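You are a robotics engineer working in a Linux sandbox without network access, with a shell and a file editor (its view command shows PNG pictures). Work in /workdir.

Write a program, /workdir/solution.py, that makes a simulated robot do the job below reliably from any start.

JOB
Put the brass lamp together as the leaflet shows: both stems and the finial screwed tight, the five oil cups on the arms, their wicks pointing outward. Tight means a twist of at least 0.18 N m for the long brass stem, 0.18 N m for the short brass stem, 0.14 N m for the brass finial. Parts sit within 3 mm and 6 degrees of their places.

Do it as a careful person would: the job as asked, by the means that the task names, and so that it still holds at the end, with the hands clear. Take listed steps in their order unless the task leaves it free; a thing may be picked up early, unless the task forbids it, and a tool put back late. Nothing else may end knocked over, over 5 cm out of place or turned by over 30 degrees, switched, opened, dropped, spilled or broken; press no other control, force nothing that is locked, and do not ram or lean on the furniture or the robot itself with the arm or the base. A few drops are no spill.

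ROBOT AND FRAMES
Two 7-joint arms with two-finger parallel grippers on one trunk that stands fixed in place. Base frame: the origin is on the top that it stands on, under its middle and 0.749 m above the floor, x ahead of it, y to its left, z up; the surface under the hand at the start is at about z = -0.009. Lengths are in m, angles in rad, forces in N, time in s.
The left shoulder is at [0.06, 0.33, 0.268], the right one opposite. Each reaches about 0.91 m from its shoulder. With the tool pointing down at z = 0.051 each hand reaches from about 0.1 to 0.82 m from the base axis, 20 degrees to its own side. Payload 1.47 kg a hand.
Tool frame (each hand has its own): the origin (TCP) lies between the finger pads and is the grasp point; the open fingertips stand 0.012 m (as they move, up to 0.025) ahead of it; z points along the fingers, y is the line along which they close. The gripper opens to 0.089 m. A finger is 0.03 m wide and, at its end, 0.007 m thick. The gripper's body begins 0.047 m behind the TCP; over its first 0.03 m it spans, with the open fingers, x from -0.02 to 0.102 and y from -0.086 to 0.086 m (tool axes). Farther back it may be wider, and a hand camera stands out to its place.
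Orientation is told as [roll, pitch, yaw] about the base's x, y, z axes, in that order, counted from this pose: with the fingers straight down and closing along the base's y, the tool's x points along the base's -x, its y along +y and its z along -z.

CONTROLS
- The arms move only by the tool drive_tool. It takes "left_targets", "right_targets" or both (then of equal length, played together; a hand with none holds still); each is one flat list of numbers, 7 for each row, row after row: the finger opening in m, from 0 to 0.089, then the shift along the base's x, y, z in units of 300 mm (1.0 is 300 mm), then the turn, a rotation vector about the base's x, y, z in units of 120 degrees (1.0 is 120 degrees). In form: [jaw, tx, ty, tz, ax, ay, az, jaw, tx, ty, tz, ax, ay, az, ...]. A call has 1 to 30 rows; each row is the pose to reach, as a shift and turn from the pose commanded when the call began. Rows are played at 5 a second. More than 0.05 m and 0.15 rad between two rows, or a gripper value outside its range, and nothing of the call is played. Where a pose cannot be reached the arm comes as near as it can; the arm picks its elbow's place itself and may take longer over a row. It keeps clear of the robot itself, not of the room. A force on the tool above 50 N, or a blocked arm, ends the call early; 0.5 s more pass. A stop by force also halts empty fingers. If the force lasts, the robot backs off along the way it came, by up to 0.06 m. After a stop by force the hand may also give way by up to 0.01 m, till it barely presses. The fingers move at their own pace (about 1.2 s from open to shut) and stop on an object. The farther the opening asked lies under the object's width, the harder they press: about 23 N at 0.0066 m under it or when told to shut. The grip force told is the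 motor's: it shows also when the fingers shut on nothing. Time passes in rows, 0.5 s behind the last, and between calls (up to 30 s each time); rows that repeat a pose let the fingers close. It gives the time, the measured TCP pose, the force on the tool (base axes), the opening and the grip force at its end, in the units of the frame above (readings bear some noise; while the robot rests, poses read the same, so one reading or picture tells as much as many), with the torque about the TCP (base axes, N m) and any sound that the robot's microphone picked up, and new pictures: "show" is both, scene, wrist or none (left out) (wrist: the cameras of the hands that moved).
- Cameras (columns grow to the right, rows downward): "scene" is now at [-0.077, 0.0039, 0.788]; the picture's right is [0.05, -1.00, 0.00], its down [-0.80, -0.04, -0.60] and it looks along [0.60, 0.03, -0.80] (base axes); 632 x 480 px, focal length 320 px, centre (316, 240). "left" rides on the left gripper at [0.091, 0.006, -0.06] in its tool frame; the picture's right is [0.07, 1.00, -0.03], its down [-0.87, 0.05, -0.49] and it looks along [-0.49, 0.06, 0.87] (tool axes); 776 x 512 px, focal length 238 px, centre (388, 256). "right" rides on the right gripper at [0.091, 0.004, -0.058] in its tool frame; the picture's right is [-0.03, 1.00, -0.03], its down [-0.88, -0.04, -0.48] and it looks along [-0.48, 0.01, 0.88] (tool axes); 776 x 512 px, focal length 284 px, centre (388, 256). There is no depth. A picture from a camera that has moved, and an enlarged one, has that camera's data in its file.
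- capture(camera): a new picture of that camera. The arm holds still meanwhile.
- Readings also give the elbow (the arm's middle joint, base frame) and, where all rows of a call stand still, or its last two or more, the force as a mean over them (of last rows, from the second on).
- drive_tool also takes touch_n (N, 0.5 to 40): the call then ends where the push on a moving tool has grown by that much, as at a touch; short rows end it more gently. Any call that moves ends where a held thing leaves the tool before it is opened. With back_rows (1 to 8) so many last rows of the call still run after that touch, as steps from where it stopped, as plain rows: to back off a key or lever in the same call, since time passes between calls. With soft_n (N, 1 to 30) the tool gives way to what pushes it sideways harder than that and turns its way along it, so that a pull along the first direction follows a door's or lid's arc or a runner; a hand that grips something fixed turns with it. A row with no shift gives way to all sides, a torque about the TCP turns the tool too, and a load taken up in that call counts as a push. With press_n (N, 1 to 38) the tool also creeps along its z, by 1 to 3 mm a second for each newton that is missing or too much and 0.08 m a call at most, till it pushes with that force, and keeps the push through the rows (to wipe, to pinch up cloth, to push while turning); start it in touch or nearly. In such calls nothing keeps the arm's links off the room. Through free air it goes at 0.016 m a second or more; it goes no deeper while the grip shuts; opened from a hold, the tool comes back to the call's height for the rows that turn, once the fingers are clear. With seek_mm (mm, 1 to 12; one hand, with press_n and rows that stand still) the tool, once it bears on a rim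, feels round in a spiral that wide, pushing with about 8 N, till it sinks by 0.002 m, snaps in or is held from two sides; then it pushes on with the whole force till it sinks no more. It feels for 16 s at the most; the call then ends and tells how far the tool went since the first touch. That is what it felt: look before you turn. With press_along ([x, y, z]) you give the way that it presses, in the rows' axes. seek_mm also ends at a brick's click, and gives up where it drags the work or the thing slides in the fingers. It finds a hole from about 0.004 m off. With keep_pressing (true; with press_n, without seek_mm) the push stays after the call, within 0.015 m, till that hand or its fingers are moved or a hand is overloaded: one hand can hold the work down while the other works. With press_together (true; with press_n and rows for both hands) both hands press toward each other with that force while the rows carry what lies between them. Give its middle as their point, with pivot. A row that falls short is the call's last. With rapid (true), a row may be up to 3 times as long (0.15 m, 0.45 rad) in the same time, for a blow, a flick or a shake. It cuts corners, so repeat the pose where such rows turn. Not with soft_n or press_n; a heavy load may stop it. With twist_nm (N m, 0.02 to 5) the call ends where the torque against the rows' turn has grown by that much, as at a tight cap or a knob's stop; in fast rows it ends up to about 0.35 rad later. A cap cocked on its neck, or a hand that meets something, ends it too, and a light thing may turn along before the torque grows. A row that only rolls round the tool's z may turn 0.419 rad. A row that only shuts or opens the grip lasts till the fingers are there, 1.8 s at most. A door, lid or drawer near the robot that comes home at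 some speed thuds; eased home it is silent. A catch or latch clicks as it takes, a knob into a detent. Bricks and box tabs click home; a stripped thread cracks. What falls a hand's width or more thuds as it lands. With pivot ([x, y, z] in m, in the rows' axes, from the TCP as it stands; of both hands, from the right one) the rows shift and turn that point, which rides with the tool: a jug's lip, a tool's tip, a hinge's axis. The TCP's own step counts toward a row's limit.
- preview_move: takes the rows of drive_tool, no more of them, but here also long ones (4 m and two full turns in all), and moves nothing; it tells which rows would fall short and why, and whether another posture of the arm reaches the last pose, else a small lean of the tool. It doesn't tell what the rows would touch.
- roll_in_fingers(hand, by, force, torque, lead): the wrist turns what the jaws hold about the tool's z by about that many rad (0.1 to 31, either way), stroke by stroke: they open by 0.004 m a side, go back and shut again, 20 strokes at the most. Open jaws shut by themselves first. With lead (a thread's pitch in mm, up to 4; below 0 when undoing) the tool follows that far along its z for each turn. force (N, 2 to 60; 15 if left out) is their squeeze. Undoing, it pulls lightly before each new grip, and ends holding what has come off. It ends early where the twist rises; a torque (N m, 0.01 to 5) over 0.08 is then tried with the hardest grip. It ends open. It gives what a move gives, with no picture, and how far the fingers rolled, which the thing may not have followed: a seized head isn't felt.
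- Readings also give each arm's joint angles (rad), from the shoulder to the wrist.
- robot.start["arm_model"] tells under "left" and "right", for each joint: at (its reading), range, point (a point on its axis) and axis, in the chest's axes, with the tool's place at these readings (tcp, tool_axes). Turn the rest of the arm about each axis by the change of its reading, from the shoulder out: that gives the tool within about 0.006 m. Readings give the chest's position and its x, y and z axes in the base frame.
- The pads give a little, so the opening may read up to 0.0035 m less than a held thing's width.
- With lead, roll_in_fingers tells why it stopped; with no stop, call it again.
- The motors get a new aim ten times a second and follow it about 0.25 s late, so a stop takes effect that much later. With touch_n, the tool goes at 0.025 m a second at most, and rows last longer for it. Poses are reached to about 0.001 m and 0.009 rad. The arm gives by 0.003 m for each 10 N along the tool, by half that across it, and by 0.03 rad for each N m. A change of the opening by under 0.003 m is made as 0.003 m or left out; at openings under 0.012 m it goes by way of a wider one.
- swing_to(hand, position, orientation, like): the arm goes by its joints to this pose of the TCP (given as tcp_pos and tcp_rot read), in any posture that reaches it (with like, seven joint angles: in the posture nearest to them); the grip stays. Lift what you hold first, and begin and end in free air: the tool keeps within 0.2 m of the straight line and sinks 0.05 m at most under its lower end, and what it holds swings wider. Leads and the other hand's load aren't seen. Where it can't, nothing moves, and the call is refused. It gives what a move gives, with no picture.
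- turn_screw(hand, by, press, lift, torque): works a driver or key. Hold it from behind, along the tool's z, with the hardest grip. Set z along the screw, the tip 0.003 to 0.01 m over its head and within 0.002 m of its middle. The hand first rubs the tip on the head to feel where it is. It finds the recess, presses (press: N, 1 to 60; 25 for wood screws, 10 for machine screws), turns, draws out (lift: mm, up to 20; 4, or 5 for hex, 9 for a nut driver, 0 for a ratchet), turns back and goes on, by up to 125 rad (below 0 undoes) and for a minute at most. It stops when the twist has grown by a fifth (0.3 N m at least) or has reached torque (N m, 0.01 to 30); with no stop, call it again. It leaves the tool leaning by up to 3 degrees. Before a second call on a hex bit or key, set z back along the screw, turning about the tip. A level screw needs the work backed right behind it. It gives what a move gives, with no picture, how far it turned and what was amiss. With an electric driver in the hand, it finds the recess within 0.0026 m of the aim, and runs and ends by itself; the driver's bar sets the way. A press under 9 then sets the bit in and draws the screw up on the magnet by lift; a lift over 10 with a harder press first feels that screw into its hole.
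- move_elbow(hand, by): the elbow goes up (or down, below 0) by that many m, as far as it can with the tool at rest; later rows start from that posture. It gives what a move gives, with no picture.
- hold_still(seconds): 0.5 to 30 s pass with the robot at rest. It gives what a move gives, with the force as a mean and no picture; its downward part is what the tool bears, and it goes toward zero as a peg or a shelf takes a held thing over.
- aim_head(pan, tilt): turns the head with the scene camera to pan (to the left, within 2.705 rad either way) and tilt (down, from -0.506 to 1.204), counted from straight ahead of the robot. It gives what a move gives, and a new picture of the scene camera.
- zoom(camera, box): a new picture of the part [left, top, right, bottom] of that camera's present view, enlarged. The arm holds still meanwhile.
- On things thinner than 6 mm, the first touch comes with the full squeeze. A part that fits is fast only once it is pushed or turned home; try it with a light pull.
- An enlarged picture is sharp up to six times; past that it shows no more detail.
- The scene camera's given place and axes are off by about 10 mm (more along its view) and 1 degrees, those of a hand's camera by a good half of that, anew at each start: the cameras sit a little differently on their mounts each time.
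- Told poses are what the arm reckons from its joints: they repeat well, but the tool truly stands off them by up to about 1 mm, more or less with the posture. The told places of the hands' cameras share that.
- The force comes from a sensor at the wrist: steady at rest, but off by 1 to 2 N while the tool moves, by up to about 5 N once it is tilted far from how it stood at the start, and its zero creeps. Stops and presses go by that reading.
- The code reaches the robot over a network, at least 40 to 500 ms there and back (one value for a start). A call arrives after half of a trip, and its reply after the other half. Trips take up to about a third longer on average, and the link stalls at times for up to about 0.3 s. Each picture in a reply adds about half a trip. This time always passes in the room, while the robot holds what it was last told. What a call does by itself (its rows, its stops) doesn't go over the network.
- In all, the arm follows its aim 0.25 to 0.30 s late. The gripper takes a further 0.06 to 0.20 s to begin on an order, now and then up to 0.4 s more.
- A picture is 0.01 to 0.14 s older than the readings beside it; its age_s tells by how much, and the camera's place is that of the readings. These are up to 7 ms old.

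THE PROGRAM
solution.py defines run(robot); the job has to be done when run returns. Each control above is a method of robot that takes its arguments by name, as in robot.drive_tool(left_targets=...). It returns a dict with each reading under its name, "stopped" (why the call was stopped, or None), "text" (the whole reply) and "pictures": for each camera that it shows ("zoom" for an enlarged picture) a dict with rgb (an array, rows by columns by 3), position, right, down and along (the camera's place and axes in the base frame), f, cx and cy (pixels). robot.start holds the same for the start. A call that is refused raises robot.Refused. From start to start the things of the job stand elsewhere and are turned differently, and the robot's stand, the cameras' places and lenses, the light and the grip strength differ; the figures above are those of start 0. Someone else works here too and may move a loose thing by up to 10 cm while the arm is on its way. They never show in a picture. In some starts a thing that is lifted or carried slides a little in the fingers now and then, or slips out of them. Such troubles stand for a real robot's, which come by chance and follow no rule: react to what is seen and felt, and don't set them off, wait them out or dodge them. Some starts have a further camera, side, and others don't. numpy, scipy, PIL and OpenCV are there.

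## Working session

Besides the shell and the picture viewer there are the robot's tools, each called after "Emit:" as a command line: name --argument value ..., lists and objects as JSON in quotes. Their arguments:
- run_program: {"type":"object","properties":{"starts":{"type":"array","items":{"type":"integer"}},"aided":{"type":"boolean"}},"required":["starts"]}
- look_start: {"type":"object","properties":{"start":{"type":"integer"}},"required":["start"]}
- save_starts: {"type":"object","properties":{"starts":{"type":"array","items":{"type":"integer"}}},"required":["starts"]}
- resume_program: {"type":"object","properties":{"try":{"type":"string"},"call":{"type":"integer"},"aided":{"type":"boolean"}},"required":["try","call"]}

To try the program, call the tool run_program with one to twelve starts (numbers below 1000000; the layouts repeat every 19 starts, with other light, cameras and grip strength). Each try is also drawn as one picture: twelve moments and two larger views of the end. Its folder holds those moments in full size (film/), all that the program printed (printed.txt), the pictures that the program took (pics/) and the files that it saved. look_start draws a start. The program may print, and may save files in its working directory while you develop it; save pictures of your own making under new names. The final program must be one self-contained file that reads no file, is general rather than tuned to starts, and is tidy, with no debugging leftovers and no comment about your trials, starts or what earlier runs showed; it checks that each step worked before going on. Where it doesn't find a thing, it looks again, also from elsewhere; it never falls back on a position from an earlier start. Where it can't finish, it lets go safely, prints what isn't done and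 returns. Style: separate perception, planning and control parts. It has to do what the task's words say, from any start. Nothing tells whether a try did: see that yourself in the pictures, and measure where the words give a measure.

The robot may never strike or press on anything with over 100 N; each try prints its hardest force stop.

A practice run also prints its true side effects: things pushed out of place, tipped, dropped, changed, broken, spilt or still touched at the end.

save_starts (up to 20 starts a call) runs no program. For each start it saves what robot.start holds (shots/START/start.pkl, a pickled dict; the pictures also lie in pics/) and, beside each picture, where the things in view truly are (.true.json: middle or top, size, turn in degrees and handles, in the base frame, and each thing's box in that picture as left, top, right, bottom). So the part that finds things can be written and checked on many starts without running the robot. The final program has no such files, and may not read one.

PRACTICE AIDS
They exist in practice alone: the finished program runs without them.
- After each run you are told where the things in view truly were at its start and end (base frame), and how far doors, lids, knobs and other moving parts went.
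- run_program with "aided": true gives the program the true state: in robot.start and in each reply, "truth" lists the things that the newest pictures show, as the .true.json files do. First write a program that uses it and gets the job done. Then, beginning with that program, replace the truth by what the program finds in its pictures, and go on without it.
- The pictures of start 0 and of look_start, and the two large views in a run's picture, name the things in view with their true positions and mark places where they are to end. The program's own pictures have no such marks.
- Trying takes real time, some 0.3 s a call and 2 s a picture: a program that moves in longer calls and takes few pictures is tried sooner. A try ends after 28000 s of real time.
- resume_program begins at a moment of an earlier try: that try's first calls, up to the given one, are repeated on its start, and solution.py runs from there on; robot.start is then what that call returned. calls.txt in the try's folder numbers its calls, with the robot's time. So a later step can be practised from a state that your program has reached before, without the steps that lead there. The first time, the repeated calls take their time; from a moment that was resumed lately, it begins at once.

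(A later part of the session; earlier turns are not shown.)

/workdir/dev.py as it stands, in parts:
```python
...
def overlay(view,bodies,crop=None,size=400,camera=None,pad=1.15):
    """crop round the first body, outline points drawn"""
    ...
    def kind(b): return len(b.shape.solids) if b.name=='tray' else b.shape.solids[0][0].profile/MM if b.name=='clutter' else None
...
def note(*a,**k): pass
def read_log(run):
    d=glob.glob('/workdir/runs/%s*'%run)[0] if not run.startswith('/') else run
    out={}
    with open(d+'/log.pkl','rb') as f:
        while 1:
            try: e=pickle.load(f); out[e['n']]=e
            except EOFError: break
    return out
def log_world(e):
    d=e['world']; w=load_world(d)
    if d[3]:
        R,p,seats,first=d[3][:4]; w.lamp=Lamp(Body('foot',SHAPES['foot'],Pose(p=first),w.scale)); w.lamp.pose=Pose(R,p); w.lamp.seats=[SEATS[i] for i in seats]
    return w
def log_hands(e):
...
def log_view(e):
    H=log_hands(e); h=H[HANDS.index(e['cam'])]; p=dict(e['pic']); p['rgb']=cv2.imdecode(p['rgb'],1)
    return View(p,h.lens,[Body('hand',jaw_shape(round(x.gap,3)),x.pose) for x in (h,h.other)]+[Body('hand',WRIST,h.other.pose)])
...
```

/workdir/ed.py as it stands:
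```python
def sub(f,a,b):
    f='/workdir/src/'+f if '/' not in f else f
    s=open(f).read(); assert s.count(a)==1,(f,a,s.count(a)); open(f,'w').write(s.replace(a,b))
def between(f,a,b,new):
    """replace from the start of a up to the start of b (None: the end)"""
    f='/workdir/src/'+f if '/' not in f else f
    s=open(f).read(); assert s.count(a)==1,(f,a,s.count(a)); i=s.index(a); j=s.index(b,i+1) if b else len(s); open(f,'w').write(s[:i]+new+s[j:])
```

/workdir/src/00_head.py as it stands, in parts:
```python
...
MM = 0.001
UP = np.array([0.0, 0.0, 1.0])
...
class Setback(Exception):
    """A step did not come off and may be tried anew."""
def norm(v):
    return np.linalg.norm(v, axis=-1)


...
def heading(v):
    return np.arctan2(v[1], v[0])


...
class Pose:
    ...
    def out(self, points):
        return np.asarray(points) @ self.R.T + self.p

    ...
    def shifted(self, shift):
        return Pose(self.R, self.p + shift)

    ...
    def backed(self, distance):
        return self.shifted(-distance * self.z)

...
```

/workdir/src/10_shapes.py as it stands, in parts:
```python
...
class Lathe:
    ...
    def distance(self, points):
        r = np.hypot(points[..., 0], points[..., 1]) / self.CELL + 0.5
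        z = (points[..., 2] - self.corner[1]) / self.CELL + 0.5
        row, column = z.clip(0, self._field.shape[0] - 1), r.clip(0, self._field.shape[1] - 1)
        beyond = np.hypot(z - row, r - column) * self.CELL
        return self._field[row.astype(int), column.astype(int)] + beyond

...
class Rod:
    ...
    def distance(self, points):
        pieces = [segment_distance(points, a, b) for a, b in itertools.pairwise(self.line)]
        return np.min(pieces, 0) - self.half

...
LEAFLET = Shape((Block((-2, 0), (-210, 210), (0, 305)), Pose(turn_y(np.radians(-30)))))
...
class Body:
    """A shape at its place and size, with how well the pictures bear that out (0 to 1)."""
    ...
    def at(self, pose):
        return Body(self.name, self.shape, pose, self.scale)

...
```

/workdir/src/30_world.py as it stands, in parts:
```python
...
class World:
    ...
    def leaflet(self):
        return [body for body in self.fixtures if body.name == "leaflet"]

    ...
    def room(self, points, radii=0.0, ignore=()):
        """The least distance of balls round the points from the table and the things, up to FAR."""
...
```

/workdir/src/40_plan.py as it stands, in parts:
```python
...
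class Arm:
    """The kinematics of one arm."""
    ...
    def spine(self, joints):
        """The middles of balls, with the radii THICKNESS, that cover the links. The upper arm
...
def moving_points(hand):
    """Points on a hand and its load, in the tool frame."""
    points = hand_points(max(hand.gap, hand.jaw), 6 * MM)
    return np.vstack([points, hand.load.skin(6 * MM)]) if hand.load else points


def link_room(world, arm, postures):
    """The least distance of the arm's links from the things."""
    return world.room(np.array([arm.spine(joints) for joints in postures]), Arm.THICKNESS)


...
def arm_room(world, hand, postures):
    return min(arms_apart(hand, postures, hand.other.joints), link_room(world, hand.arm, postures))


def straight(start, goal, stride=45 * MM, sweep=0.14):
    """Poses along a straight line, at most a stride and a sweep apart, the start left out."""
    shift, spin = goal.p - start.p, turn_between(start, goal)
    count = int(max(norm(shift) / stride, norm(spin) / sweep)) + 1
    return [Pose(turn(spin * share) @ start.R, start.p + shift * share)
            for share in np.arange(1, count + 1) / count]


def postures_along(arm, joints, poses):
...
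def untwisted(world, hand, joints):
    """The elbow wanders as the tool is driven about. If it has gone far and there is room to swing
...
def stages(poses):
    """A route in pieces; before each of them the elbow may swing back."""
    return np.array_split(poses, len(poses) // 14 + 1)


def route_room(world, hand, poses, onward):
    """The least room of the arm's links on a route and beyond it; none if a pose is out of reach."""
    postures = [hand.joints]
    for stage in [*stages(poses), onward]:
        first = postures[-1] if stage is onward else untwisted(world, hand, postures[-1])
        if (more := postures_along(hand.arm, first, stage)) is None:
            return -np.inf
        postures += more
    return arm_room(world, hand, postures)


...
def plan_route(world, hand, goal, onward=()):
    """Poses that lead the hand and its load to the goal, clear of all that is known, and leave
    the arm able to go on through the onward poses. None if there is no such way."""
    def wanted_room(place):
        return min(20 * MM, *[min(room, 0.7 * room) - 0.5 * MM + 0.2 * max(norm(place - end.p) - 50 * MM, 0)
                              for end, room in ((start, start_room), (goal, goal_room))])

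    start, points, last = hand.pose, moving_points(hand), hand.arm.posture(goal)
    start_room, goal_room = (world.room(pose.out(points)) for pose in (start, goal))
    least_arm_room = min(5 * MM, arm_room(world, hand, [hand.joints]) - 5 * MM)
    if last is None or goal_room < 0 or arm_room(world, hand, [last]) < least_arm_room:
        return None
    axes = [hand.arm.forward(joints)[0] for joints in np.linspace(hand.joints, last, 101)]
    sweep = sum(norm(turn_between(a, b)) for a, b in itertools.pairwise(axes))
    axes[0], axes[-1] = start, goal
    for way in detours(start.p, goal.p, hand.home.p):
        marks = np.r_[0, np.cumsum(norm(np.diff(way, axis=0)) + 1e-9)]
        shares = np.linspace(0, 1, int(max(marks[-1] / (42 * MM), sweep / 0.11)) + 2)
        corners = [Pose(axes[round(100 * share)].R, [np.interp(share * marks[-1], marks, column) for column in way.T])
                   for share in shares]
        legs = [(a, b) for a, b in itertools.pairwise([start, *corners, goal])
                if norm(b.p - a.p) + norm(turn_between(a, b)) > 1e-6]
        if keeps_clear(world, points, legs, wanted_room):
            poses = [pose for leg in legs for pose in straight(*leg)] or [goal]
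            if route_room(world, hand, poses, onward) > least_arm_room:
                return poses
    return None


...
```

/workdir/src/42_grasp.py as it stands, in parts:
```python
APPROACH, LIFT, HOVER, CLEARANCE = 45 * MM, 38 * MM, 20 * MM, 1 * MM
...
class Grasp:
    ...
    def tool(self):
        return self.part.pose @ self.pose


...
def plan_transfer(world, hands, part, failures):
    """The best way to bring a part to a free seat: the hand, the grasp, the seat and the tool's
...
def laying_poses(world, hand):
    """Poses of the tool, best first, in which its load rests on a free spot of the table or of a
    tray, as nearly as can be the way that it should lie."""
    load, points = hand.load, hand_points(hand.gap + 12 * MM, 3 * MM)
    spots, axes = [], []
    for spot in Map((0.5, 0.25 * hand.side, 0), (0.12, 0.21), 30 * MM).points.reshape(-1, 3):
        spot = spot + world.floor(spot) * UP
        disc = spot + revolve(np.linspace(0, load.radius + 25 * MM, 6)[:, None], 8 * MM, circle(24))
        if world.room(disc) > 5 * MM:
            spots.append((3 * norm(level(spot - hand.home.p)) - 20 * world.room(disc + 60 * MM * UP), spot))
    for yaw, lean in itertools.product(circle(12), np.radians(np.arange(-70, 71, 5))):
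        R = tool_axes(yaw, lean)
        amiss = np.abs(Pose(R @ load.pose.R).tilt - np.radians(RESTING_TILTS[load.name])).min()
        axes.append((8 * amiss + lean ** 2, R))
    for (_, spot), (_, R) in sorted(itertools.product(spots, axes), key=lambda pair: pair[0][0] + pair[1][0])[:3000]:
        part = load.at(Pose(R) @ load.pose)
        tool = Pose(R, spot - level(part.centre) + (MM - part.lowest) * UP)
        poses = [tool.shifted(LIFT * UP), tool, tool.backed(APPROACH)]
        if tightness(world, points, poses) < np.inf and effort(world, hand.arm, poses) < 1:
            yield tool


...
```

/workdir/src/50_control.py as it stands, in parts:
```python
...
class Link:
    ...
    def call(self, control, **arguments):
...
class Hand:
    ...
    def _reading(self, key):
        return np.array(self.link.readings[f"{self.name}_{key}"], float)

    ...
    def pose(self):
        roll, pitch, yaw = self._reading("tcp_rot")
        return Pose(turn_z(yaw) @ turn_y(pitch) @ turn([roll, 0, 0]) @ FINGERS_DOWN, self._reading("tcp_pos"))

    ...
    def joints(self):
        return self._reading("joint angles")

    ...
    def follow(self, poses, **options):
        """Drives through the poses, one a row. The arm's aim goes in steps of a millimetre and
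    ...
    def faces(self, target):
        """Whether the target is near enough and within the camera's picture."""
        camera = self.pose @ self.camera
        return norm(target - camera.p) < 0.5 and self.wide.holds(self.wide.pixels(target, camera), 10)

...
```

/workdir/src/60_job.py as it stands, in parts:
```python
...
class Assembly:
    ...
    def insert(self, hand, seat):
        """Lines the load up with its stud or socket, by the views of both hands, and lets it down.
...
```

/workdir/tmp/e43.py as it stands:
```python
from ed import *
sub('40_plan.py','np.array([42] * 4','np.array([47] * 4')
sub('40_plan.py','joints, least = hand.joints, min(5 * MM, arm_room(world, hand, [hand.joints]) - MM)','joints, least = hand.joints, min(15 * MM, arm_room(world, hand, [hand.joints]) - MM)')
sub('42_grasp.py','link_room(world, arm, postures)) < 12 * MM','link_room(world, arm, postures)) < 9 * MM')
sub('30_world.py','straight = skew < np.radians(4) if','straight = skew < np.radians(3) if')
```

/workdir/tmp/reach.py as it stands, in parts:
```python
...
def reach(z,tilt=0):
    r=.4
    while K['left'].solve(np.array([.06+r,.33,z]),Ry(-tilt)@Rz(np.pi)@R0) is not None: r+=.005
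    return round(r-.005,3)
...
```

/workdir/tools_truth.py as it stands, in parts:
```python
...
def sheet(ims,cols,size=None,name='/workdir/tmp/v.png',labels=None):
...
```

```bash
cd /workdir && cat dev.py | head -120; cat src/50_control.py
```

```text
import glob,sys,pickle,time
sys.path.insert(0,'/workdir')
from tools_truth import *
for _f in sorted(glob.glob('/workdir/src/*.py')): exec(compile(open(_f).read(),_f,'exec'))
np.set_printoptions(precision=4,suppress=True,linewidth=200)
def overlay(view,bodies,crop=None,size=400,camera=None,pad=1.15):
    """crop round the first body, outline points drawn"""
    camera=camera or view.camera
    if crop is False: M=np.array([[1.,0,0],[0,1,0]]); wh=tuple(view.size)
    else:
        P,rad=crop or (bodies[0].centre,bodies[0].radius*pad)
        c=view.pixels(P); k=size/2/(rad/view.pixel_size(P)); M=np.array([[k,0,size/2-k*c[0]],[0,k,size/2-k*c[1]]]); wh=(size,size)
    im=cv2.warpAffine(view.rgb,M,wh,flags=cv2.INTER_CUBIC)
    for b in bodies:
        r=b.shape.outline(b.local(camera.p),max(view.pixel_size(b.centre)/M[0,0]*4,.3*MM)); P=b.point(r[:,:3]); ok=view.sees(P,[o for o in bodies if o is not b],camera)
        for (u,v),s in zip(view.pixels(P[ok],camera)@M[:,:2].T+M[:,2],r[ok,6]):
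            if 0<=u<wh[0]-1 and 0<=v<wh[1]-1: im[int(v+.5),int(u+.5)]=(0,255,255) if s else (0,255,0)
    return im
def rectify(view,origin,ex,ey,xr,yr,k=3,grid=10,camera=None,gain=1):
    """picture on a plane; xr, yr in mm; k px per mm; y runs up"""
    X,Y=np.meshgrid(np.arange(xr[0],xr[1],1/k),np.arange(yr[1],yr[0],-1/k))
    P=origin+X[...,None]*MM*ex+Y[...,None]*MM*ey
    im=cv2.remap(view.rgb,view.pixels(P,camera).astype(np.float32),None,cv2.INTER_CUBIC)
    if gain!=1: im=(255*(im/255.)**(1/gain)).astype(np.uint8)
    for x in range(-(-xr[0]//grid)*grid,xr[1],grid):
        u=int(round((x-xr[0])*k)); im[::4,u]=(0,255,255); 
        if x%(2*grid)==0: cv2.putText(im,str(x),(u+1,10),0,.35,(255,0,255),1)
    for y in range(-(-yr[0]//grid)*grid+grid,yr[1],grid):
        v=int(round((yr[1]-y)*k)); im[v,::4]=(0,255,255); 
        if y%(2*grid)==0: cv2.putText(im,str(y),(1,v-1),0,.35,(255,0,255),1)
    return im
SURVEYS={int(d.split('start')[1].split('/')[0]):d for d in sorted(glob.glob('/workdir/runs/01[46]_start*/data.pkl'))}
def survey(n):
    S=pickle.load(open(SURVEYS[n],'rb')); L={h:Lens() for h in HANDS}; views=[]; T=[]
    for s in S:
        a,b=Pose(s['pose'][1],s['pose'][0]),Pose(s['other'][1],s['other'][0])
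        views.append(View(s['cam'],L[s['h']],[Body('hand',jaw_shape(.088),a),Body('hand',jaw_shape(.088),b),Body('hand',WRIST,b)]))
        for t in s['truth']:
            if not any(o['name']==t['name'] and norm(np.subtract(o['centre'],t['centre']))<.004 for o in T): T.append(t)
    return views,T

def tt(T,name): return [t for t in T if name in t['name']]
def rough(n):
    V,T=survey(n); w=World(); w.table,w.scale,M=pickle.load(open('/workdir/tmp/rough.pkl','rb'))[n]
    for v,(R,p,wood) in zip(V,M): v.lens.mount,v.lens.wood=Pose(R,p),wood
    return V,T,w
KEY={'foot':'foot','dish':'dish','collar':'collar','wheel':'wheel','cup':'oil cup','long stem':'long','short stem':'short','finial':'finial'}
def tcentre(b): return b.point([5.3*MM,0,15*MM]) if b.name=='cup' else b.centre
def compare(bodies,T):
    out=[]
    for b in bodies:
        c=tt(T,KEY[b.name])
        if not c: out.append(b.name+' ?'); continue
        t=min(c,key=lambda t:norm(t['centre']-b.centre)); e=(tcentre(b)-t['centre'])*1e3
        if b.name=='wheel': e=min([(b.point(turn_z(a)@b.shape.centre)-t['centre'])*1e3 for a in circle(5)],key=norm)
        dt=np.degrees(b.pose.tilt)-t['tilt']
        out.append('%s %.1f/%.0f'%(b.name[:3],norm(e),dt)+(' !!%s'%e.round(1) if norm(e)>2.5 or abs(dt)>4 else ''))
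    return ' '.join(out)
def dump_world(w):
    def kind(b): return len(b.shape.solids) if b.name=='tray' else b.shape.solids[0][0].profile/MM if b.name=='clutter' else None
    return w.table,w.scale,[[(b.name,kind(b),b.pose.R,b.pose.p,b.scale) for b in L] for L in (w.fixtures,w.loose)]
def load_world(d):
    if isinstance(d,int): d=pickle.load(open('/workdir/tmp/world%d.pkl'%d,'rb'))
    def shape(n,k): return Shape(TRAY,RACK if k==6 else PEGS) if n=='tray' else Shape(Lathe(*k)) if n=='clutter' else LEAFLET_STAND if n=='leaflet' else SHAPES[n]
    w=World(); w.table,w.scale=d[:2]
    w.fixtures,w.loose=[[Body(n,shape(n,k),Pose(R,p),s) for n,k,R,p,s in L] for L in d[2][:2]]
    return w
def fake_hands(n):
    import types
    link=Link(types.SimpleNamespace(start=start(n%57))); L,R=hands=[Hand(link,h) for h in HANDS]; L.other,R.other=R,L
    return hands
def note(*a,**k): pass
def read_log(run):
    d=glob.glob('/workdir/runs/%s*'%run)[0] if not run.startswith('/') else run
    out={}
    with open(d+'/log.pkl','rb') as f:
        while 1:
            try: e=pickle.load(f); out[e['n']]=e
            except EOFError: break
    return out
def log_world(e):
    d=e['world']; w=load_world(d)
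    if d[3]:
        R,p,seats,first=d[3][:4]; w.lamp=Lamp(Body('foot',SHAPES['foot'],Pose(p=first),w.scale)); w.lamp.pose=Pose(R,p); w.lamp.seats=[SEATS[i] for i in seats]
    return w
def log_hands(e):
    import types
    link=Link(types.SimpleNamespace(start=start(0))); L,R=H=[Hand(link,h) for h in HANDS]; L.other,R.other=R,L
    link.readings.update(e['readings'])
    for h,d in zip(H,e['hands']):
        h.arm=Arm(link.readings,h.name) if 'arm_model' in e['readings'] else h.arm
        h.jaw=d['jaw']; h.lens.mount=Pose(*d['mount']); h.lens.wood=d['wood']; h.told_camera=Pose(*d['told']); h.wide.f=d['f']
        h.load=d['load'] and Body(d['load'][0],SHAPES[d['load'][0]],Pose(*d['load'][1:]),e['world'][1])
    return H
def log_view(e):
    H=log_hands(e); h=H[HANDS.index(e['cam'])]; p=dict(e['pic']); p['rgb']=cv2.imdecode(p['rgb'],1)
    return View(p,h.lens,[Body('hand',jaw_shape(round(x.gap,3)),x.pose) for x in (h,h.other)]+[Body('hand',WRIST,h.other.pose)])
def log_loads(e): return [h.load.at(h.pose@h.load.pose) for h in log_hands(e) if h.load]
def show_log(L,ns,cols=4,size=400):
    ims=[]; ns=[n for n in ns if n in L]
    for n in ns:
        e=L[n]; v=log_view(e); w=log_world(e); k=size/max(v.size)
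        im=cv2.resize(v.rgb,None,fx=k,fy=k,interpolation=cv2.INTER_AREA); B=w.parts+log_loads(e)
        for b in B:
            if not v.holds(v.pixels(b.centre),-b.radius/abs(v.pixel_size(b.centre))): continue
            r=b.shape.outline(b.local(v.camera.p),max(abs(v.pixel_size(b.centre))/k*4,.3*MM)); P=b.point(r[:,:3]); ok=v.sees(P,[o for o in B if o is not b])
            for u,y in (v.pixels(P[ok])+.5)*k-.5: im[min(int(y+.5),im.shape[0]-1),min(int(u+.5),im.shape[1]-1)]=(0,255,255) if b in w.loose or b not in B[len(w.parts):] else (255,0,255)
        ims.append(im)
    sheet(ims,cols,(size,size*2//3),labels=['%d %s'%(n,L[n]['cam']) for n in ns])
def why(w,H,part,holds=None,seats=None):
    seats=seats or w.lamp.next_seats
    for h in H:
        ok={}; c=Counter()
        for g in grasps(part,holds or HOLDS[part.name]):
            t=tightness(w,hand_points(g.opening,3*MM),[g.tool],[part])
            if t==np.inf: c['tight']+=1; continue
            if g.kind in ok and part.name!='cup': continue
            if pick_cost(w,h,g)==np.inf: c['pick']+=1; continue
            c['picked']+=1; ok[g.kind if part.name!='cup' else g]=plan_placing(w,h,part.at(g.pose.inverse()),g.width+.01,[part])[0]
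        print(h.name,dict(c),'placeable',sum(v<np.inf for v in ok.values()),[(k[0].place[2],k[1],k[2]) for k in ok if isinstance(k,tuple)][:12])
# ======================================================================================
# Control
# ======================================================================================


class Link:
    """The robot and its newest readings."""

    def __init__(self, robot):
        self.robot, self.readings = robot, dict(robot.start)

    def call(self, control, **arguments):
        try:
            reply = getattr(self.robot, control)(**arguments)
        except self.robot.Refused as refusal:
            raise Setback(f"{control} was refused: {refusal}") from refusal
        self.readings.update(reply)
        return reply


class Hand:
    """One arm with its gripper and its camera. The load is a body in the tool frame."""

    WIDEST = 0.088

    def __init__(self, link, name):
        self.link, self.name, self.lens = link, name, Lens()
        self.arm = Arm(link.readings, name)
        self.side = np.sign(self.arm.shoulder[1])
        self.home = Pose(tool_axes(0), (0.46, 0.36 * self.side, 0.32))
        self.jaw, self.load, self.other = min(self.gap, self.WIDEST), None, None
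        picture = link.readings["pictures"].get(name) or link.call("capture", camera=name)["pictures"][name]
        self.wide = View(picture, self.lens, [])
        self.told_camera = self.pose.inverse() @ self.wide.told

    def _reading(self, key):
        return np.array(self.link.readings[f"{self.name}_{key}"], float)

    @property
    def pose(self):
        roll, pitch, yaw = self._reading("tcp_rot")
        return Pose(turn_z(yaw) @ turn_y(pitch) @ turn([roll, 0, 0]) @ FINGERS_DOWN, self._reading("tcp_pos"))

    @property
    def joints(self):
        return self._reading("joint angles")

    @property
    def force(self):
        return self._reading("force")

    @property
    def torque(self):
        return self._reading("wrist_torque")

    @property
    def gap(self):
        return float(self._reading("finger_gap"))

    @property
    def camera(self):
        """The camera's pose in the tool frame."""
        return self.told_camera @ self.lens.mount

    def _drive(self, shifts, spins, **options):
        """Plays rows of shifts and turns. Tells why the robot stopped short, or None."""
        rows = np.column_stack([[self.jaw] * len(shifts), np.divide(shifts, 0.3), np.degrees(spins) / 120])
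        reply = self.link.call("drive_tool", **{f"{self.name}_targets": rows.ravel().tolist()}, **options)
        return reply["stopped"]

    def follow(self, poses, **options):
        """Drives through the poses, one a row. The arm's aim goes in steps of a millimetre and
        half a degree, so nothing finer is asked of it."""
        for first in range(0, len(poses), 30):
            start, rows = self.pose, poses[first:first + 30]
            spins = np.array([turn_between(start, pose) for pose in rows])
            stopped = self._drive([(pose.p - start.p).round(3) for pose in rows],
                                  spins * (norm(spins) > 0.008)[:, None], **options)
            if stopped:
                return stopped
        return None

    def move(self, goal, stride=45 * MM, **options):
        return self.follow(straight(self.pose, goal, stride), **options)

    def roll(self, angle, sink=0.0, rate=0.4, **options):
        """Turns about the tool's axis, by the rate in each row, and goes along that axis."""
        count = int(abs(angle) / rate) + 1
        steps = np.outer(np.arange(1, count + 1) / count, self.pose.z)
        return self._drive(steps * sink, steps * angle, **options)

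    @property
    def wrist(self):
        """The angle of the last joint, counted about the tool's axis."""
        return self.joints[6] * (self.arm.axes[6] @ self.arm.tool.z)

    def open(self, opening):
        self.jaw, self.load = min(opening, self.WIDEST), None
        if abs(self.gap - self.jaw) > 1.5 * MM:
            self.follow([self.pose])

    def grip(self, width):
        """Shuts the fingers with their full force on something of this width. Tells if it is there."""
        self.jaw = max(width - 16 * MM, 0)
        self.follow([self.pose])
        return self.holds and abs(self.gap - width) < 7 * MM

    @property
    def holds(self):
        return self.gap > self.jaw + 3 * MM

    def travel(self, world, goal, onward=()):
        """Goes to the goal through free air. False, and no move, if there is no way."""
        route = plan_route(world, self, goal, onward)
        if route is None:
            return False
        for stage in stages(route):
            posture = untwisted(world, self, self.joints)
            if norm(posture - self.joints):
                with contextlib.suppress(Setback):
                    self.link.call("swing_to", hand=self.name, position=self.pose.p.tolist(),
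                                   orientation=self._reading("tcp_rot").tolist(), like=posture.tolist())
            stopped = self.follow(stage)
            if stopped or norm(self.pose.p - stage[-1].p) > 10 * MM:
                raise Setback(f"the {self.name} hand did not get there: {stopped}")
        return True

    def faces(self, target):
        """Whether the target is near enough and within the camera's picture."""
        camera = self.pose @ self.camera
        return norm(target - camera.p) < 0.5 and self.wide.holds(self.wide.pixels(target, camera), 10)

    def look(self, target=None, radius=None):
        """A new view: the whole picture, or the ball of that radius round the target, enlarged."""
        if target is None:
            picture = self.link.call("capture", camera=self.name)["pictures"][self.name]
        else:
            ball = target + radius * unit(list(itertools.product((-1, 0, 1), repeat=3)))
            pixels = self.wide.pixels(ball, self.pose @ self.camera)
            box = np.r_[pixels.min(0).clip(0, self.wide.size - 41), pixels.max(0).clip(40, self.wide.size - 1)]
            picture = self.link.call("zoom", camera=self.name, box=box.round().tolist())["pictures"]["zoom"]
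        blockers = [Body("hand", jaw_shape(round(hand.gap, 3)), hand.pose) for hand in (self, self.other)]
        return View(picture, self.lens, [*blockers, Body("hand", WRIST, self.other.pose)])
```

```bash
cd /workdir && cat > tmp/q70.py <<'E'
import sys; sys.path.insert(0,'.')
from dev import *
for run in sys.argv[1:]:
    L=read_log(run); last=None
    for n,e in (L.items() if isinstance(L,dict) else [(e['n'],e) for e in L]):
        f=[b for b in e['world'][2][0] if b[0]=='leaflet']
        if f:
            k=(tuple((f[0][3]*1e3).round(0)),round(np.degrees(heading(f[0][2][:,0])),1))
            if k!=last: print(run,n,k); last=k
E
python tmp/q70.py 029_start81 029_start100; ls runs/029_start81; sed -n 500,560p runs/029_start81/calls.txt | cut -c1-140
```

```text
029_start81 42 ((np.float64(337.0), np.float64(96.0), np.float64(-4.0)), np.float64(10.6))
029_start81 564 ((np.float64(351.0), np.float64(98.0), np.float64(-4.0)), np.float64(6.3))
029_start81 601 ((np.float64(350.0), np.float64(98.0), np.float64(-4.0)), np.float64(6.3))
029_start81 642 ((np.float64(351.0), np.float64(98.0), np.float64(-4.0)), np.float64(6.3))
029_start100 42 ((np.float64(336.0), np.float64(97.0), np.float64(-3.0)), np.float64(10.6))
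029_start100 520 ((np.float64(337.0), np.float64(97.0), np.float64(-3.0)), np.float64(10.6))
029_start100 560 ((np.float64(337.0), np.float64(96.0), np.float64(-3.0)), np.float64(10.6))
029_start100 590 ((np.float64(336.0), np.float64(97.0), np.float64(-3.0)), np.float64(10.6))
029_start100 633 ((np.float64(337.0), np.float64(97.0), np.float64(-3.0)), np.float64(10.6))
029_start100 674 ((np.float64(337.0), np.float64(96.0), np.float64(-3.0)), np.float64(10.6))
calls.txt
film
film.png
log.pkl
notes.txt
pics
printed.txt
solution.py
500 829.8 s drive_tool
501 829.9 s capture
502 833.1 s drive_tool
503 834.2 s drive_tool
504 834.3 s capture
505 837.5 s drive_tool
506 837.6 s capture
507 841.0 s drive_tool
508 841.1 s capture
509 843.7 s drive_tool
510 843.9 s capture
511 846.3 s drive_tool
512 846.5 s capture
513 848.5 s drive_tool
514 848.6 s capture
515 851.8 s drive_tool
516 865.9 s drive_tool
517 866.1 s zoom
518 869.8 s drive_tool
519 871.1 s drive_tool
520 872.7 s drive_tool
521 872.9 s zoom
522 874.6 s swing_to
523 877.3 s drive_tool
524 880.0 s drive_tool
525 882.7 s drive_tool
526 885.4 s drive_tool
527 886.5 s drive_tool
528 888.0 s drive_tool
529 888.2 s zoom
530 891.0 s drive_tool
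531 893.8 s drive_tool
532 894.6 s drive_tool
533 896.1 s swing_to
534 897.4 s drive_tool
535 897.5 s capture
536 901.0 s drive_tool
537 901.1 s capture
538 904.3 s drive_tool
539 907.2 s drive_tool
540 909.9 s drive_tool
541 910.1 s capture
542 911.4 s swing_to
543 914.1 s drive_tool
544 914.3 s capture
545 916.5 s swing_to
546 919.6 s drive_tool
547 920.7 s drive_tool
548 920.8 s capture
549 924.2 s drive_tool
550 924.4 s capture
551 925.7 s swing_to
552 929.0 s drive_tool
553 929.1 s capture
554 931.7 s drive_tool
555 931.8 s capture
556 934.2 s drive_tool
557 934.4 s capture
558 936.3 s drive_tool
559 936.5 s capture
560 939.7 s drive_tool
```

```bash
cd /workdir && cat > tmp/q71.py <<'E'
import sys; sys.path.insert(0,'.')
from dev import *
L=read_log('029_start81')
for n in (365,369,376,514,517,521,529,535,537,541,544,548,550):
    e=L[n]; w=log_world(e); H=log_hands(e); h=H[0]; lf=w.leaflet[0]
    sp=h.arm.spine(h.joints); d=lf.distance(sp)-Arm.THICKNESS
    print(n,h.joints.round(2),'room',(d*1e3).round(0)[:10],'hand',(lf.distance(h.pose.out(moving_points(h))).min()*1e3).round(0), (h.pose.p*1e3).round(0), np.degrees(h._reading('tcp_rot')).round(0))
ims=[]
for n in (514,535,537,541,544,548,550):
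    e=L[n]; v=log_view(e); w=log_world(e); ims.append(overlay(v,[Body('leaflet',LEAFLET,w.leaflet[0].pose)],crop=False))
sheet(ims,3,(520,343),labels=list('abcdefg'))
E
rm -f tmp/v.png; python tmp/q71.py
```

```text
365 [ 0.21 -0.16 -0.17  2.69  0.08  0.62 -1.01] room [ 42.  72.  98. 129. 146. 209. 258. 271. 295. 249.] hand 88.0 [398. 304.  83.] [  3.   3. 124.]
369 [ 0.22 -0.14 -0.17  2.7   0.11  0.6  -1.02] room [ 42.  72.  97. 127. 144. 207. 256. 269. 292. 245.] hand 84.0 [397. 300.  74.] [  3.   3. 124.]
376 [-0.19 -0.2   0.04  2.68  0.15  0.63  1.83] room [ 24.  48.  78. 112. 145. 208. 257. 274. 299. 254.] hand 124.0 [406. 371.  98.] [  0.  -5. -60.]
514 [-0.23 -0.27  0.14  2.05  0.03  1.36 -0.1 ] room [ 22.  47.  79. 114. 148. 211. 261. 277. 334. 313.] hand 282.0 [460. 359. 321.] [ -0.   0. 180.]
517 [ 0.05 -0.37 -0.27  3.11  0.17 -0.   -1.51] room [ 35.  69.  99. 134. 158. 222. 274. 291. 288. 234.] hand 74.0 [365. 386.  72.] [-21.  10. 114.]
521 [ 0.18 -0.29 -0.42  3.06  0.05 -0.04 -1.41] room [ 41.  74. 102. 135. 154. 218. 269. 286. 287. 234.] hand 83.0 [381. 384.  68.] [-20.  11. 114.]
529 [-0.95 -0.16  0.91  2.57  0.08  0.71  1.99] room [-17.  10.  46.  85. 135. 196. 244. 259. 290. 248.] hand 130.0 [421. 361.  96.] [ -0.   5. -60.]
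535 [-0.07 -0.22 -0.02  2.18  0.1   0.94 -0.12] room [ 29.  57.  86. 119. 148. 211. 260. 276. 327. 300.] hand 314.0 [526. 354. 285.] [   4.   14. -178.]
537 [-0.15 -0.01  0.18  2.21 -0.38  0.77  1.62] room [ 26.  45.  71. 104. 135. 196. 244. 258. 307. 278.] hand 274.0 [556. 361. 200.] [   9.   17. -102.]
541 [ 0.43 -0.04 -0.17  2.24  0.79  0.94 -1.83] room [ 54.  82. 103. 130. 137. 198. 248. 256. 306. 274.] hand 182.0 [483. 105. 212.] [-0. 37. 88.]
544 [ 0.13 -0.35 -0.29  2.46  0.35  1.   -1.52] room [ 38.  73. 103. 136. 157. 222. 274. 289. 329. 292.] hand 177.0 [436. 324. 215.] [  3.  22. 113.]
548 [-0.39 -0.28  0.27  2.06  0.08  1.35 -0.15] room [ 13.  38.  71. 107. 146. 209. 259. 275. 331. 310.] hand 281.0 [459. 360. 320.] [  0.   0. 180.]
550 [-0.39 -0.28  0.27  2.06  0.08  1.35 -0.15] room [ 13.  38.  71. 107. 146. 209. 259. 275. 331. 310.] hand 281.0 [459. 360. 320.] [  0.   0. 180.]
```

View /workdir/tmp/v.png

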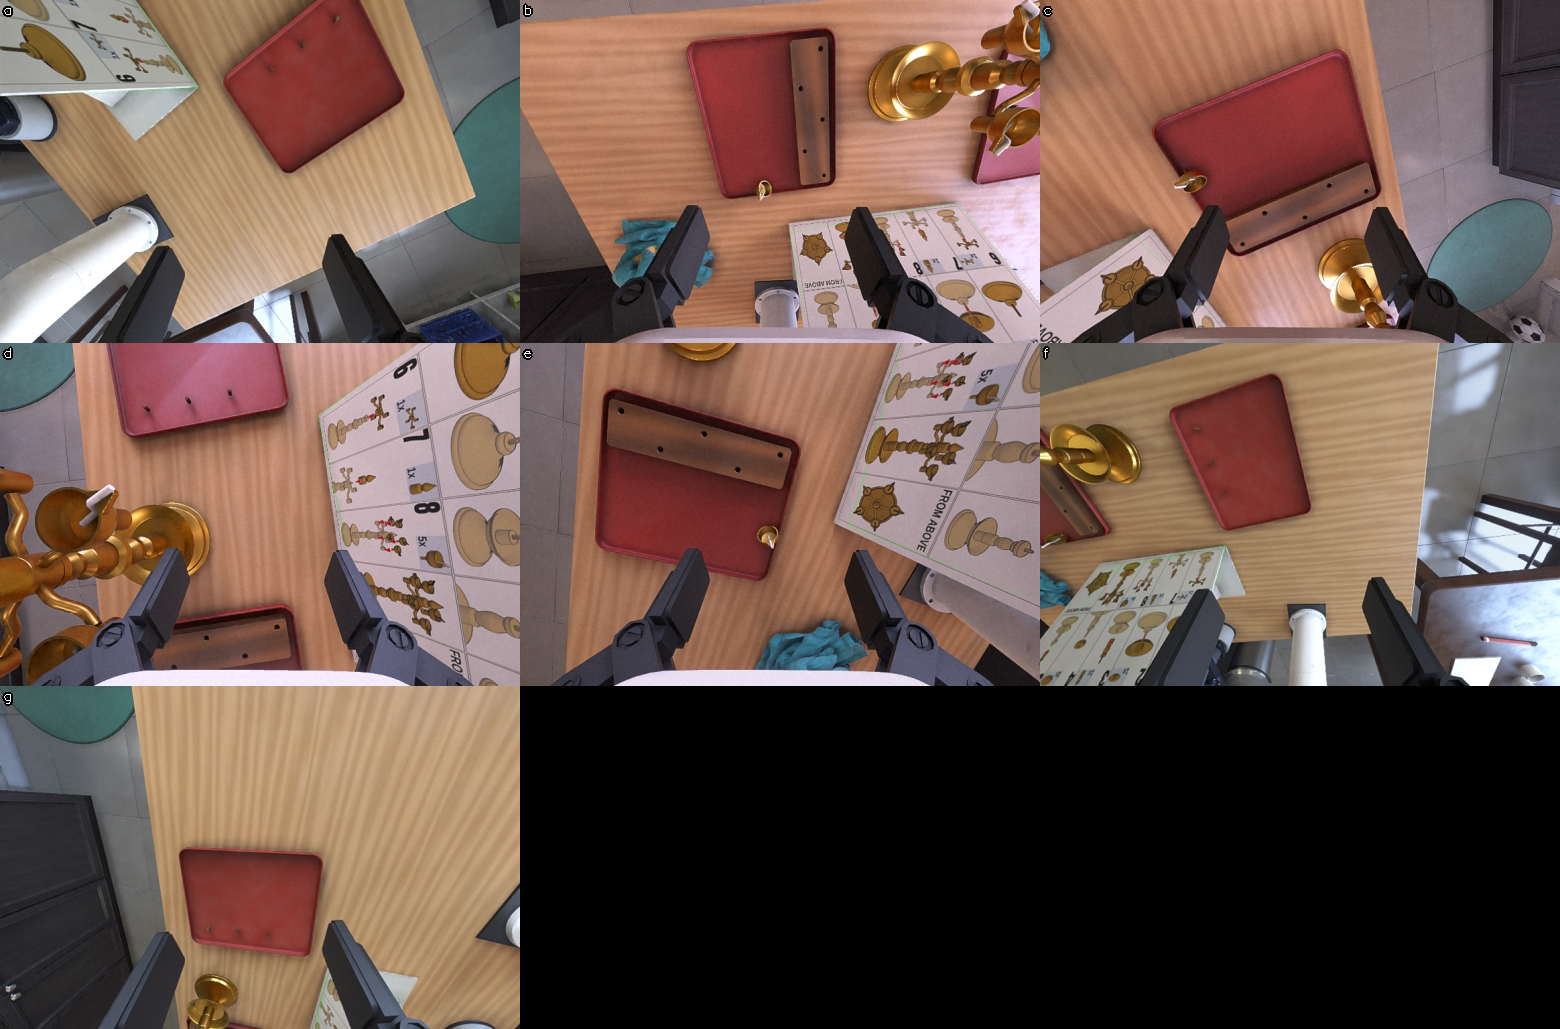

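```bash
cd /workdir && cat > tmp/q72.py <<'E'
import sys; sys.path.insert(0,'.')
from dev import *
L=read_log('029_start81')
e=L[521]; w=log_world(e); H=log_hands(e); h=H[0]; lf=w.leaflet[0]
h2=log_hands(L[529])[0]; tool=h2.pose.backed(-APPROACH)
goal=tool.shifted(LIFT*UP)
route=plan_route(w,h,goal,[tool])
print(len(route), h.arm.limits.round(2).tolist())
J=h.joints
for st in stages(route):
    J2=untwisted(w,h,J); print('stage',len(st),J.round(2),J2.round(2))
    P=postures_along(h.arm,J2,st)
    for p,q in zip(P,st): print('   ',p.round(2),(q.p*1e3).round(0),round(link_room(w,h.arm,[p])*1e3))
    J=P[-1]
print(postures_along(h.arm,J,[tool,h2.pose])[-1].round(2),h2.joints)
E
python tmp/q72.py
```

```text
30 [[-3.01, 3.01], [-1.98, 2.02], [-3.01, 3.01], [0.62, 3.12], [-3.01, 3.01], [-1.62, 3.07], [-3.01, 3.01]]
stage 10 [ 0.18 -0.29 -0.42  3.06  0.05 -0.04 -1.41] [ 0.17 -0.28 -0.28  3.04  0.46 -0.03 -1.69]
    [ 0.13 -0.27 -0.22  3.03  0.49 -0.01 -1.62] [383. 383.  69.] 34
    [ 0.05 -0.27 -0.13  3.01  0.52  0.03 -1.5 ] [384. 382.  70.] 34
    [-0.01 -0.26 -0.07  3.    0.53  0.06 -1.4 ] [385. 382.  70.] 32
    [-0.07 -0.26 -0.    2.99  0.53  0.09 -1.3 ] [386. 381.  71.] 29
    [-0.14 -0.26  0.07  2.97  0.52  0.12 -1.16] [388. 381.  72.] 26
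    [-0.19 -0.26  0.12  2.96  0.51  0.15 -1.05] [389. 380.  72.] 24
    [-0.24 -0.26  0.17  2.95  0.5   0.17 -0.94] [390. 379.  73.] 22
    [-0.3  -0.26  0.23  2.93  0.48  0.2  -0.79] [391. 379.  74.] 20
    [-0.34 -0.26  0.27  2.92  0.47  0.23 -0.68] [393. 378.  74.] 17
    [-0.38 -0.26  0.31  2.9   0.45  0.25 -0.56] [394. 377.  75.] 14
stage 10 [-0.38 -0.26  0.31  2.9   0.45  0.25 -0.56] [-0.11 -0.25 -0.02  2.92  0.18  0.23 -0.38]
    [-0.15 -0.25  0.02  2.9   0.18  0.26 -0.24] [395. 377.  76.] 26
    [-0.18 -0.24  0.06  2.89  0.18  0.28 -0.14] [396. 376.  76.] 24
    [-0.21 -0.24  0.09  2.87  0.18  0.3  -0.03] [398. 375.  77.] 23
    [-0.24 -0.23  0.13  2.85  0.17  0.33  0.11] [399. 375.  78.] 22
    [-0.27 -0.23  0.16  2.84  0.16  0.35  0.22] [400. 374.  78.] 21
    [-0.29 -0.22  0.18  2.82  0.15  0.37  0.32] [402. 373.  79.] 20
    [-0.32 -0.21  0.22  2.81  0.14  0.4   0.47] [403. 373.  80.] 18
    [-0.35 -0.21  0.24  2.79  0.13  0.42  0.58] [404. 372.  81.] 16
    [-0.37 -0.2   0.27  2.77  0.12  0.44  0.69] [405. 371.  81.] 15
    [-0.39 -0.19  0.3   2.76  0.11  0.47  0.84] [407. 371.  82.] 13
stage 10 [-0.39 -0.19  0.3   2.76  0.11  0.47  0.84] [-0.11 -0.19 -0.    2.76 -0.02  0.47  0.92]
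    [-0.13 -0.18  0.02  2.74 -0.02  0.49  1.03] [408. 370.  83.] 27
    [-0.14 -0.17  0.04  2.72 -0.03  0.51  1.14] [409. 369.  83.] 26
    [-0.16 -0.16  0.06  2.7  -0.04  0.54  1.28] [410. 369.  84.] 25
    [-0.17 -0.15  0.08  2.69 -0.04  0.56  1.39] [412. 368.  85.] 25
    [-0.18 -0.14  0.09  2.67 -0.05  0.58  1.5 ] [413. 367.  85.] 24
    [-0.19 -0.13  0.11  2.65 -0.06  0.6   1.64] [414. 367.  86.] 24
    [-0.2  -0.12  0.12  2.64 -0.07  0.62  1.75] [415. 366.  87.] 24
    [-0.21 -0.11  0.13  2.62 -0.08  0.64  1.86] [417. 365.  87.] 23
    [-0.22 -0.1   0.15  2.6  -0.09  0.67  2.  ] [418. 365.  88.] 23
    [-0.22 -0.09  0.16  2.58 -0.1   0.69  2.11] [419. 364.  89.] 23
[-0.22 -0.1   0.17  2.57 -0.09  0.71  2.11] [-0.949 -0.162  0.909  2.571  0.082  0.712  1.986]
```

```bash
cd /workdir && cat ed.py; cat > tmp/e44.py <<'E'
import sys; sys.path.insert(0,'.')
from ed import *
sub('42_grasp.py','''        if world.room(disc) > 5 * MM:
            spots''','''        if spot[2] < world.table + 6 * MM and world.room(disc) > 5 * MM:
            spots''')
sub('40_plan.py','''def route_room(world, hand, poses, onward):
    """The least room of the arm's links on a route and beyond it; none if a pose is out of reach."""
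''','''def arm_can_follow(world, hand, poses, onward):
    """Whether the arm reaches all the poses of a route and beyond it, with room for its links."""
''')
sub('40_plan.py','''            return -np.inf
        postures += more
    return arm_room(world, hand, postures)
''','''            return False
        postures += more
    return arm_has_room(world, hand, postures)
''')
sub('40_plan.py','''def straight(start, goal''','''def arm_has_room(world, hand, postures):
    """Whether the links have room in these postures, or at least hardly less than they have now."""
    return arm_room(world, hand, postures) > min(5 * MM, arm_room(world, hand, [hand.joints]) - 5 * MM)


def straight(start, goal''')
sub('40_plan.py','''    least_arm_room = min(5 * MM, arm_room(world, hand, [hand.joints]) - 5 * MM)
    if last is None or goal_room < 0 or arm_room(world, hand, [last]) < least_arm_room:
''','''    if last is None or goal_room < 0 or not arm_has_room(world, hand, [last]):
''')
sub('40_plan.py','if route_room(world, hand, poses, onward) > least_arm_room:','if arm_can_follow(world, hand, poses, onward):')
between('50_control.py','    def travel(','    def faces(','''    def untwist(self, world):
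        posture = untwisted(world, self, self.joints)
        if norm(posture - self.joints):
            with contextlib.suppress(Setback):
                self.link.call("swing_to", hand=self.name, position=self.pose.p.tolist(),
                               orientation=self._reading("tcp_rot").tolist(), like=posture.tolist())

    def travel(self, world, goal, onward=()):
        """Goes to the goal through free air, by a new way if the elbow strays. False if there is no way."""
        route = plan_route(world, self, goal, onward)
        for _ in range(12):
            if not route:
                break
            stage = stages(route)[0]
            self.untwist(world)
            stopped, route = self.follow(stage), route[len(stage):]
            if stopped or norm(self.pose.p - stage[-1].p) > 10 * MM:
                raise Setback(f"the {self.name} hand did not get there: {stopped}")
            if route and not arm_can_follow(world, self, route, onward):
                note("replan", self)
                route = plan_route(world, self, goal, onward)
        return route == []

''')
E
python tmp/e44.py; sed -n '/def untwist/,/def faces/p' src/50_control.py
cat > tmp/q73.py <<'E'
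import sys; sys.path.insert(0,'.')
from dev import *
for run,n in (('029_start81',369),('029_start81',521),('029_start81',605)):
    L=read_log(run)
    e=L[n]; w=log_world(e); H=log_hands(e); h=H[0]; load=h.load
    t=time.time(); P=list(itertools.islice(laying_poses(w,h),12)); print(run,n,time.time()-t,[(w.lamp.part(s).pose.p*1e3).round() for s in w.lamp.next_seats])
    h.load=None
    for tool in P:
        part=load.at(tool@load.pose); w.loose.append(part); t=time.time()
        p=plan_transfer(w,H,part,[]); w.loose.remove(part)
        print((part.centre*1e3).round(),round(np.degrees(heading(part.pose.z))),round(np.degrees(part.pose.tilt)),p and (p[0].name,p[1].kind[1:]),round(time.time()-t,1))
E
python tmp/q73.py
```

```text
def sub(f,a,b):
    f='/workdir/src/'+f if '/' not in f else f
    s=open(f).read(); assert s.count(a)==1,(f,a,s.count(a)); open(f,'w').write(s.replace(a,b))
def between(f,a,b,new):
    """replace from the start of a up to the start of b (None: the end)"""
    f='/workdir/src/'+f if '/' not in f else f
    s=open(f).read(); assert s.count(a)==1,(f,a,s.count(a)); i=s.index(a); j=s.index(b,i+1) if b else len(s); open(f,'w').write(s[:i]+new+s[j:])
    def untwist(self, world):
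        posture = untwisted(world, self, self.joints)
        if norm(posture - self.joints):
            with contextlib.suppress(Setback):
                self.link.call("swing_to", hand=self.name, position=self.pose.p.tolist(),
                               orientation=self._reading("tcp_rot").tolist(), like=posture.tolist())

    def travel(self, world, goal, onward=()):
        """Goes to the goal through free air, by a new way if the elbow strays. False if there is no way."""
        route = plan_route(world, self, goal, onward)
        for _ in range(12):
            if not route:
                break
            stage = stages(route)[0]
            self.untwist(world)
            stopped, route = self.follow(stage), route[len(stage):]
            if stopped or norm(self.pose.p - stage[-1].p) > 10 * MM:
                raise Setback(f"the {self.name} hand did not get there: {stopped}")
            if route and not arm_can_follow(world, self, route, onward):
                note("replan", self)
                route = plan_route(world, self, goal, onward)
        return route == []

    def faces(self, target):
029_start81 369 0.3168959617614746 [array([696.,  99., 194.]), array([654., 161., 194.]), array([582., 141., 194.]), array([579.,  66., 194.]), array([649.,  40., 194.])]
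[500. 400.  12.] -60 45 ('left', (-10, 9)) 0.3
[500. 400.  12.] -180 45 ('left', (-20, 9)) 0.4
[500. 400.  12.] -150 45 ('left', (-20, 9)) 0.5
[500. 400.  12.] -120 45 ('left', (-10, 9)) 0.2
[500. 400.  12.] -90 45 ('left', (-10, 9)) 0.2
[500. 400.  12.] -30 45 ('left', (20, 9)) 0.4
[500. 400.  12.] 30 45 ('left', (20, 9)) 0.7
[500. 400.  12.] 60 45 ('left', (20, 9)) 0.9
[500. 400.  12.] 90 45 ('left', (-30, 6)) 1.8
[500. 400.  12.] 120 45 ('left', (-30, 6)) 1.7
[500. 400.  12.] 150 45 ('left', (-20, 9)) 0.5
[530. 400.  12.] -60 45 ('left', (-10, 9)) 0.2
029_start81 521 0.3161907196044922 [array([696.,  99., 194.])]
[500. 370.  18.] 179 45 ('left', (10, 9)) 1.8
[500. 370.  18.] -151 45 ('left', (10, 9)) 3.1
[500. 370.  18.] -121 45 ('left', (10, 9)) 1.2
[500. 370.  18.] -91 45 None 27.3
[500. 370.  18.] -61 45 None 28.7
[500. 370.  18.] -31 45 None 24.4
[500. 370.  18.] 59 45 None 27.1
[500. 370.  18.] 89 45 None 27.3
[500. 370.  18.] 119 45 ('right', (60, 1.5)) 26.2
[500. 370.  18.] 149 45 ('right', (40, 1.5)) 24.3
[500. 400.  18.] 179 45 ('left', (10, 9)) 3.6
[500. 400.  18.] -151 45 ('left', (10, 9)) 3.0
029_start81 605 0.36528587341308594 [array([696.,  99., 194.])]
[500. 370.  18.] -180 45 ('left', (10, 9)) 2.4
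[500. 370.  18.] -150 45 None 25.7
[500. 370.  18.] -90 45 None 25.4
[500. 370.  18.] 30 45 None 24.1
[500. 370.  18.] -60 45 None 26.0
[500. 400.  18.] -180 45 None 27.8
[500. 400.  18.] -120 45 ('left', (10, 9)) 1.1
[500. 400.  18.] -90 45 None 26.1
[500. 400.  18.] -30 45 ('left', (10, 9)) 2.1
[500. 400.  18.] 0 45 None 25.6
[500. 400.  18.] 30 45 None 26.4
[500. 400.  18.] 150 45 ('left', (10, 9)) 2.3
```

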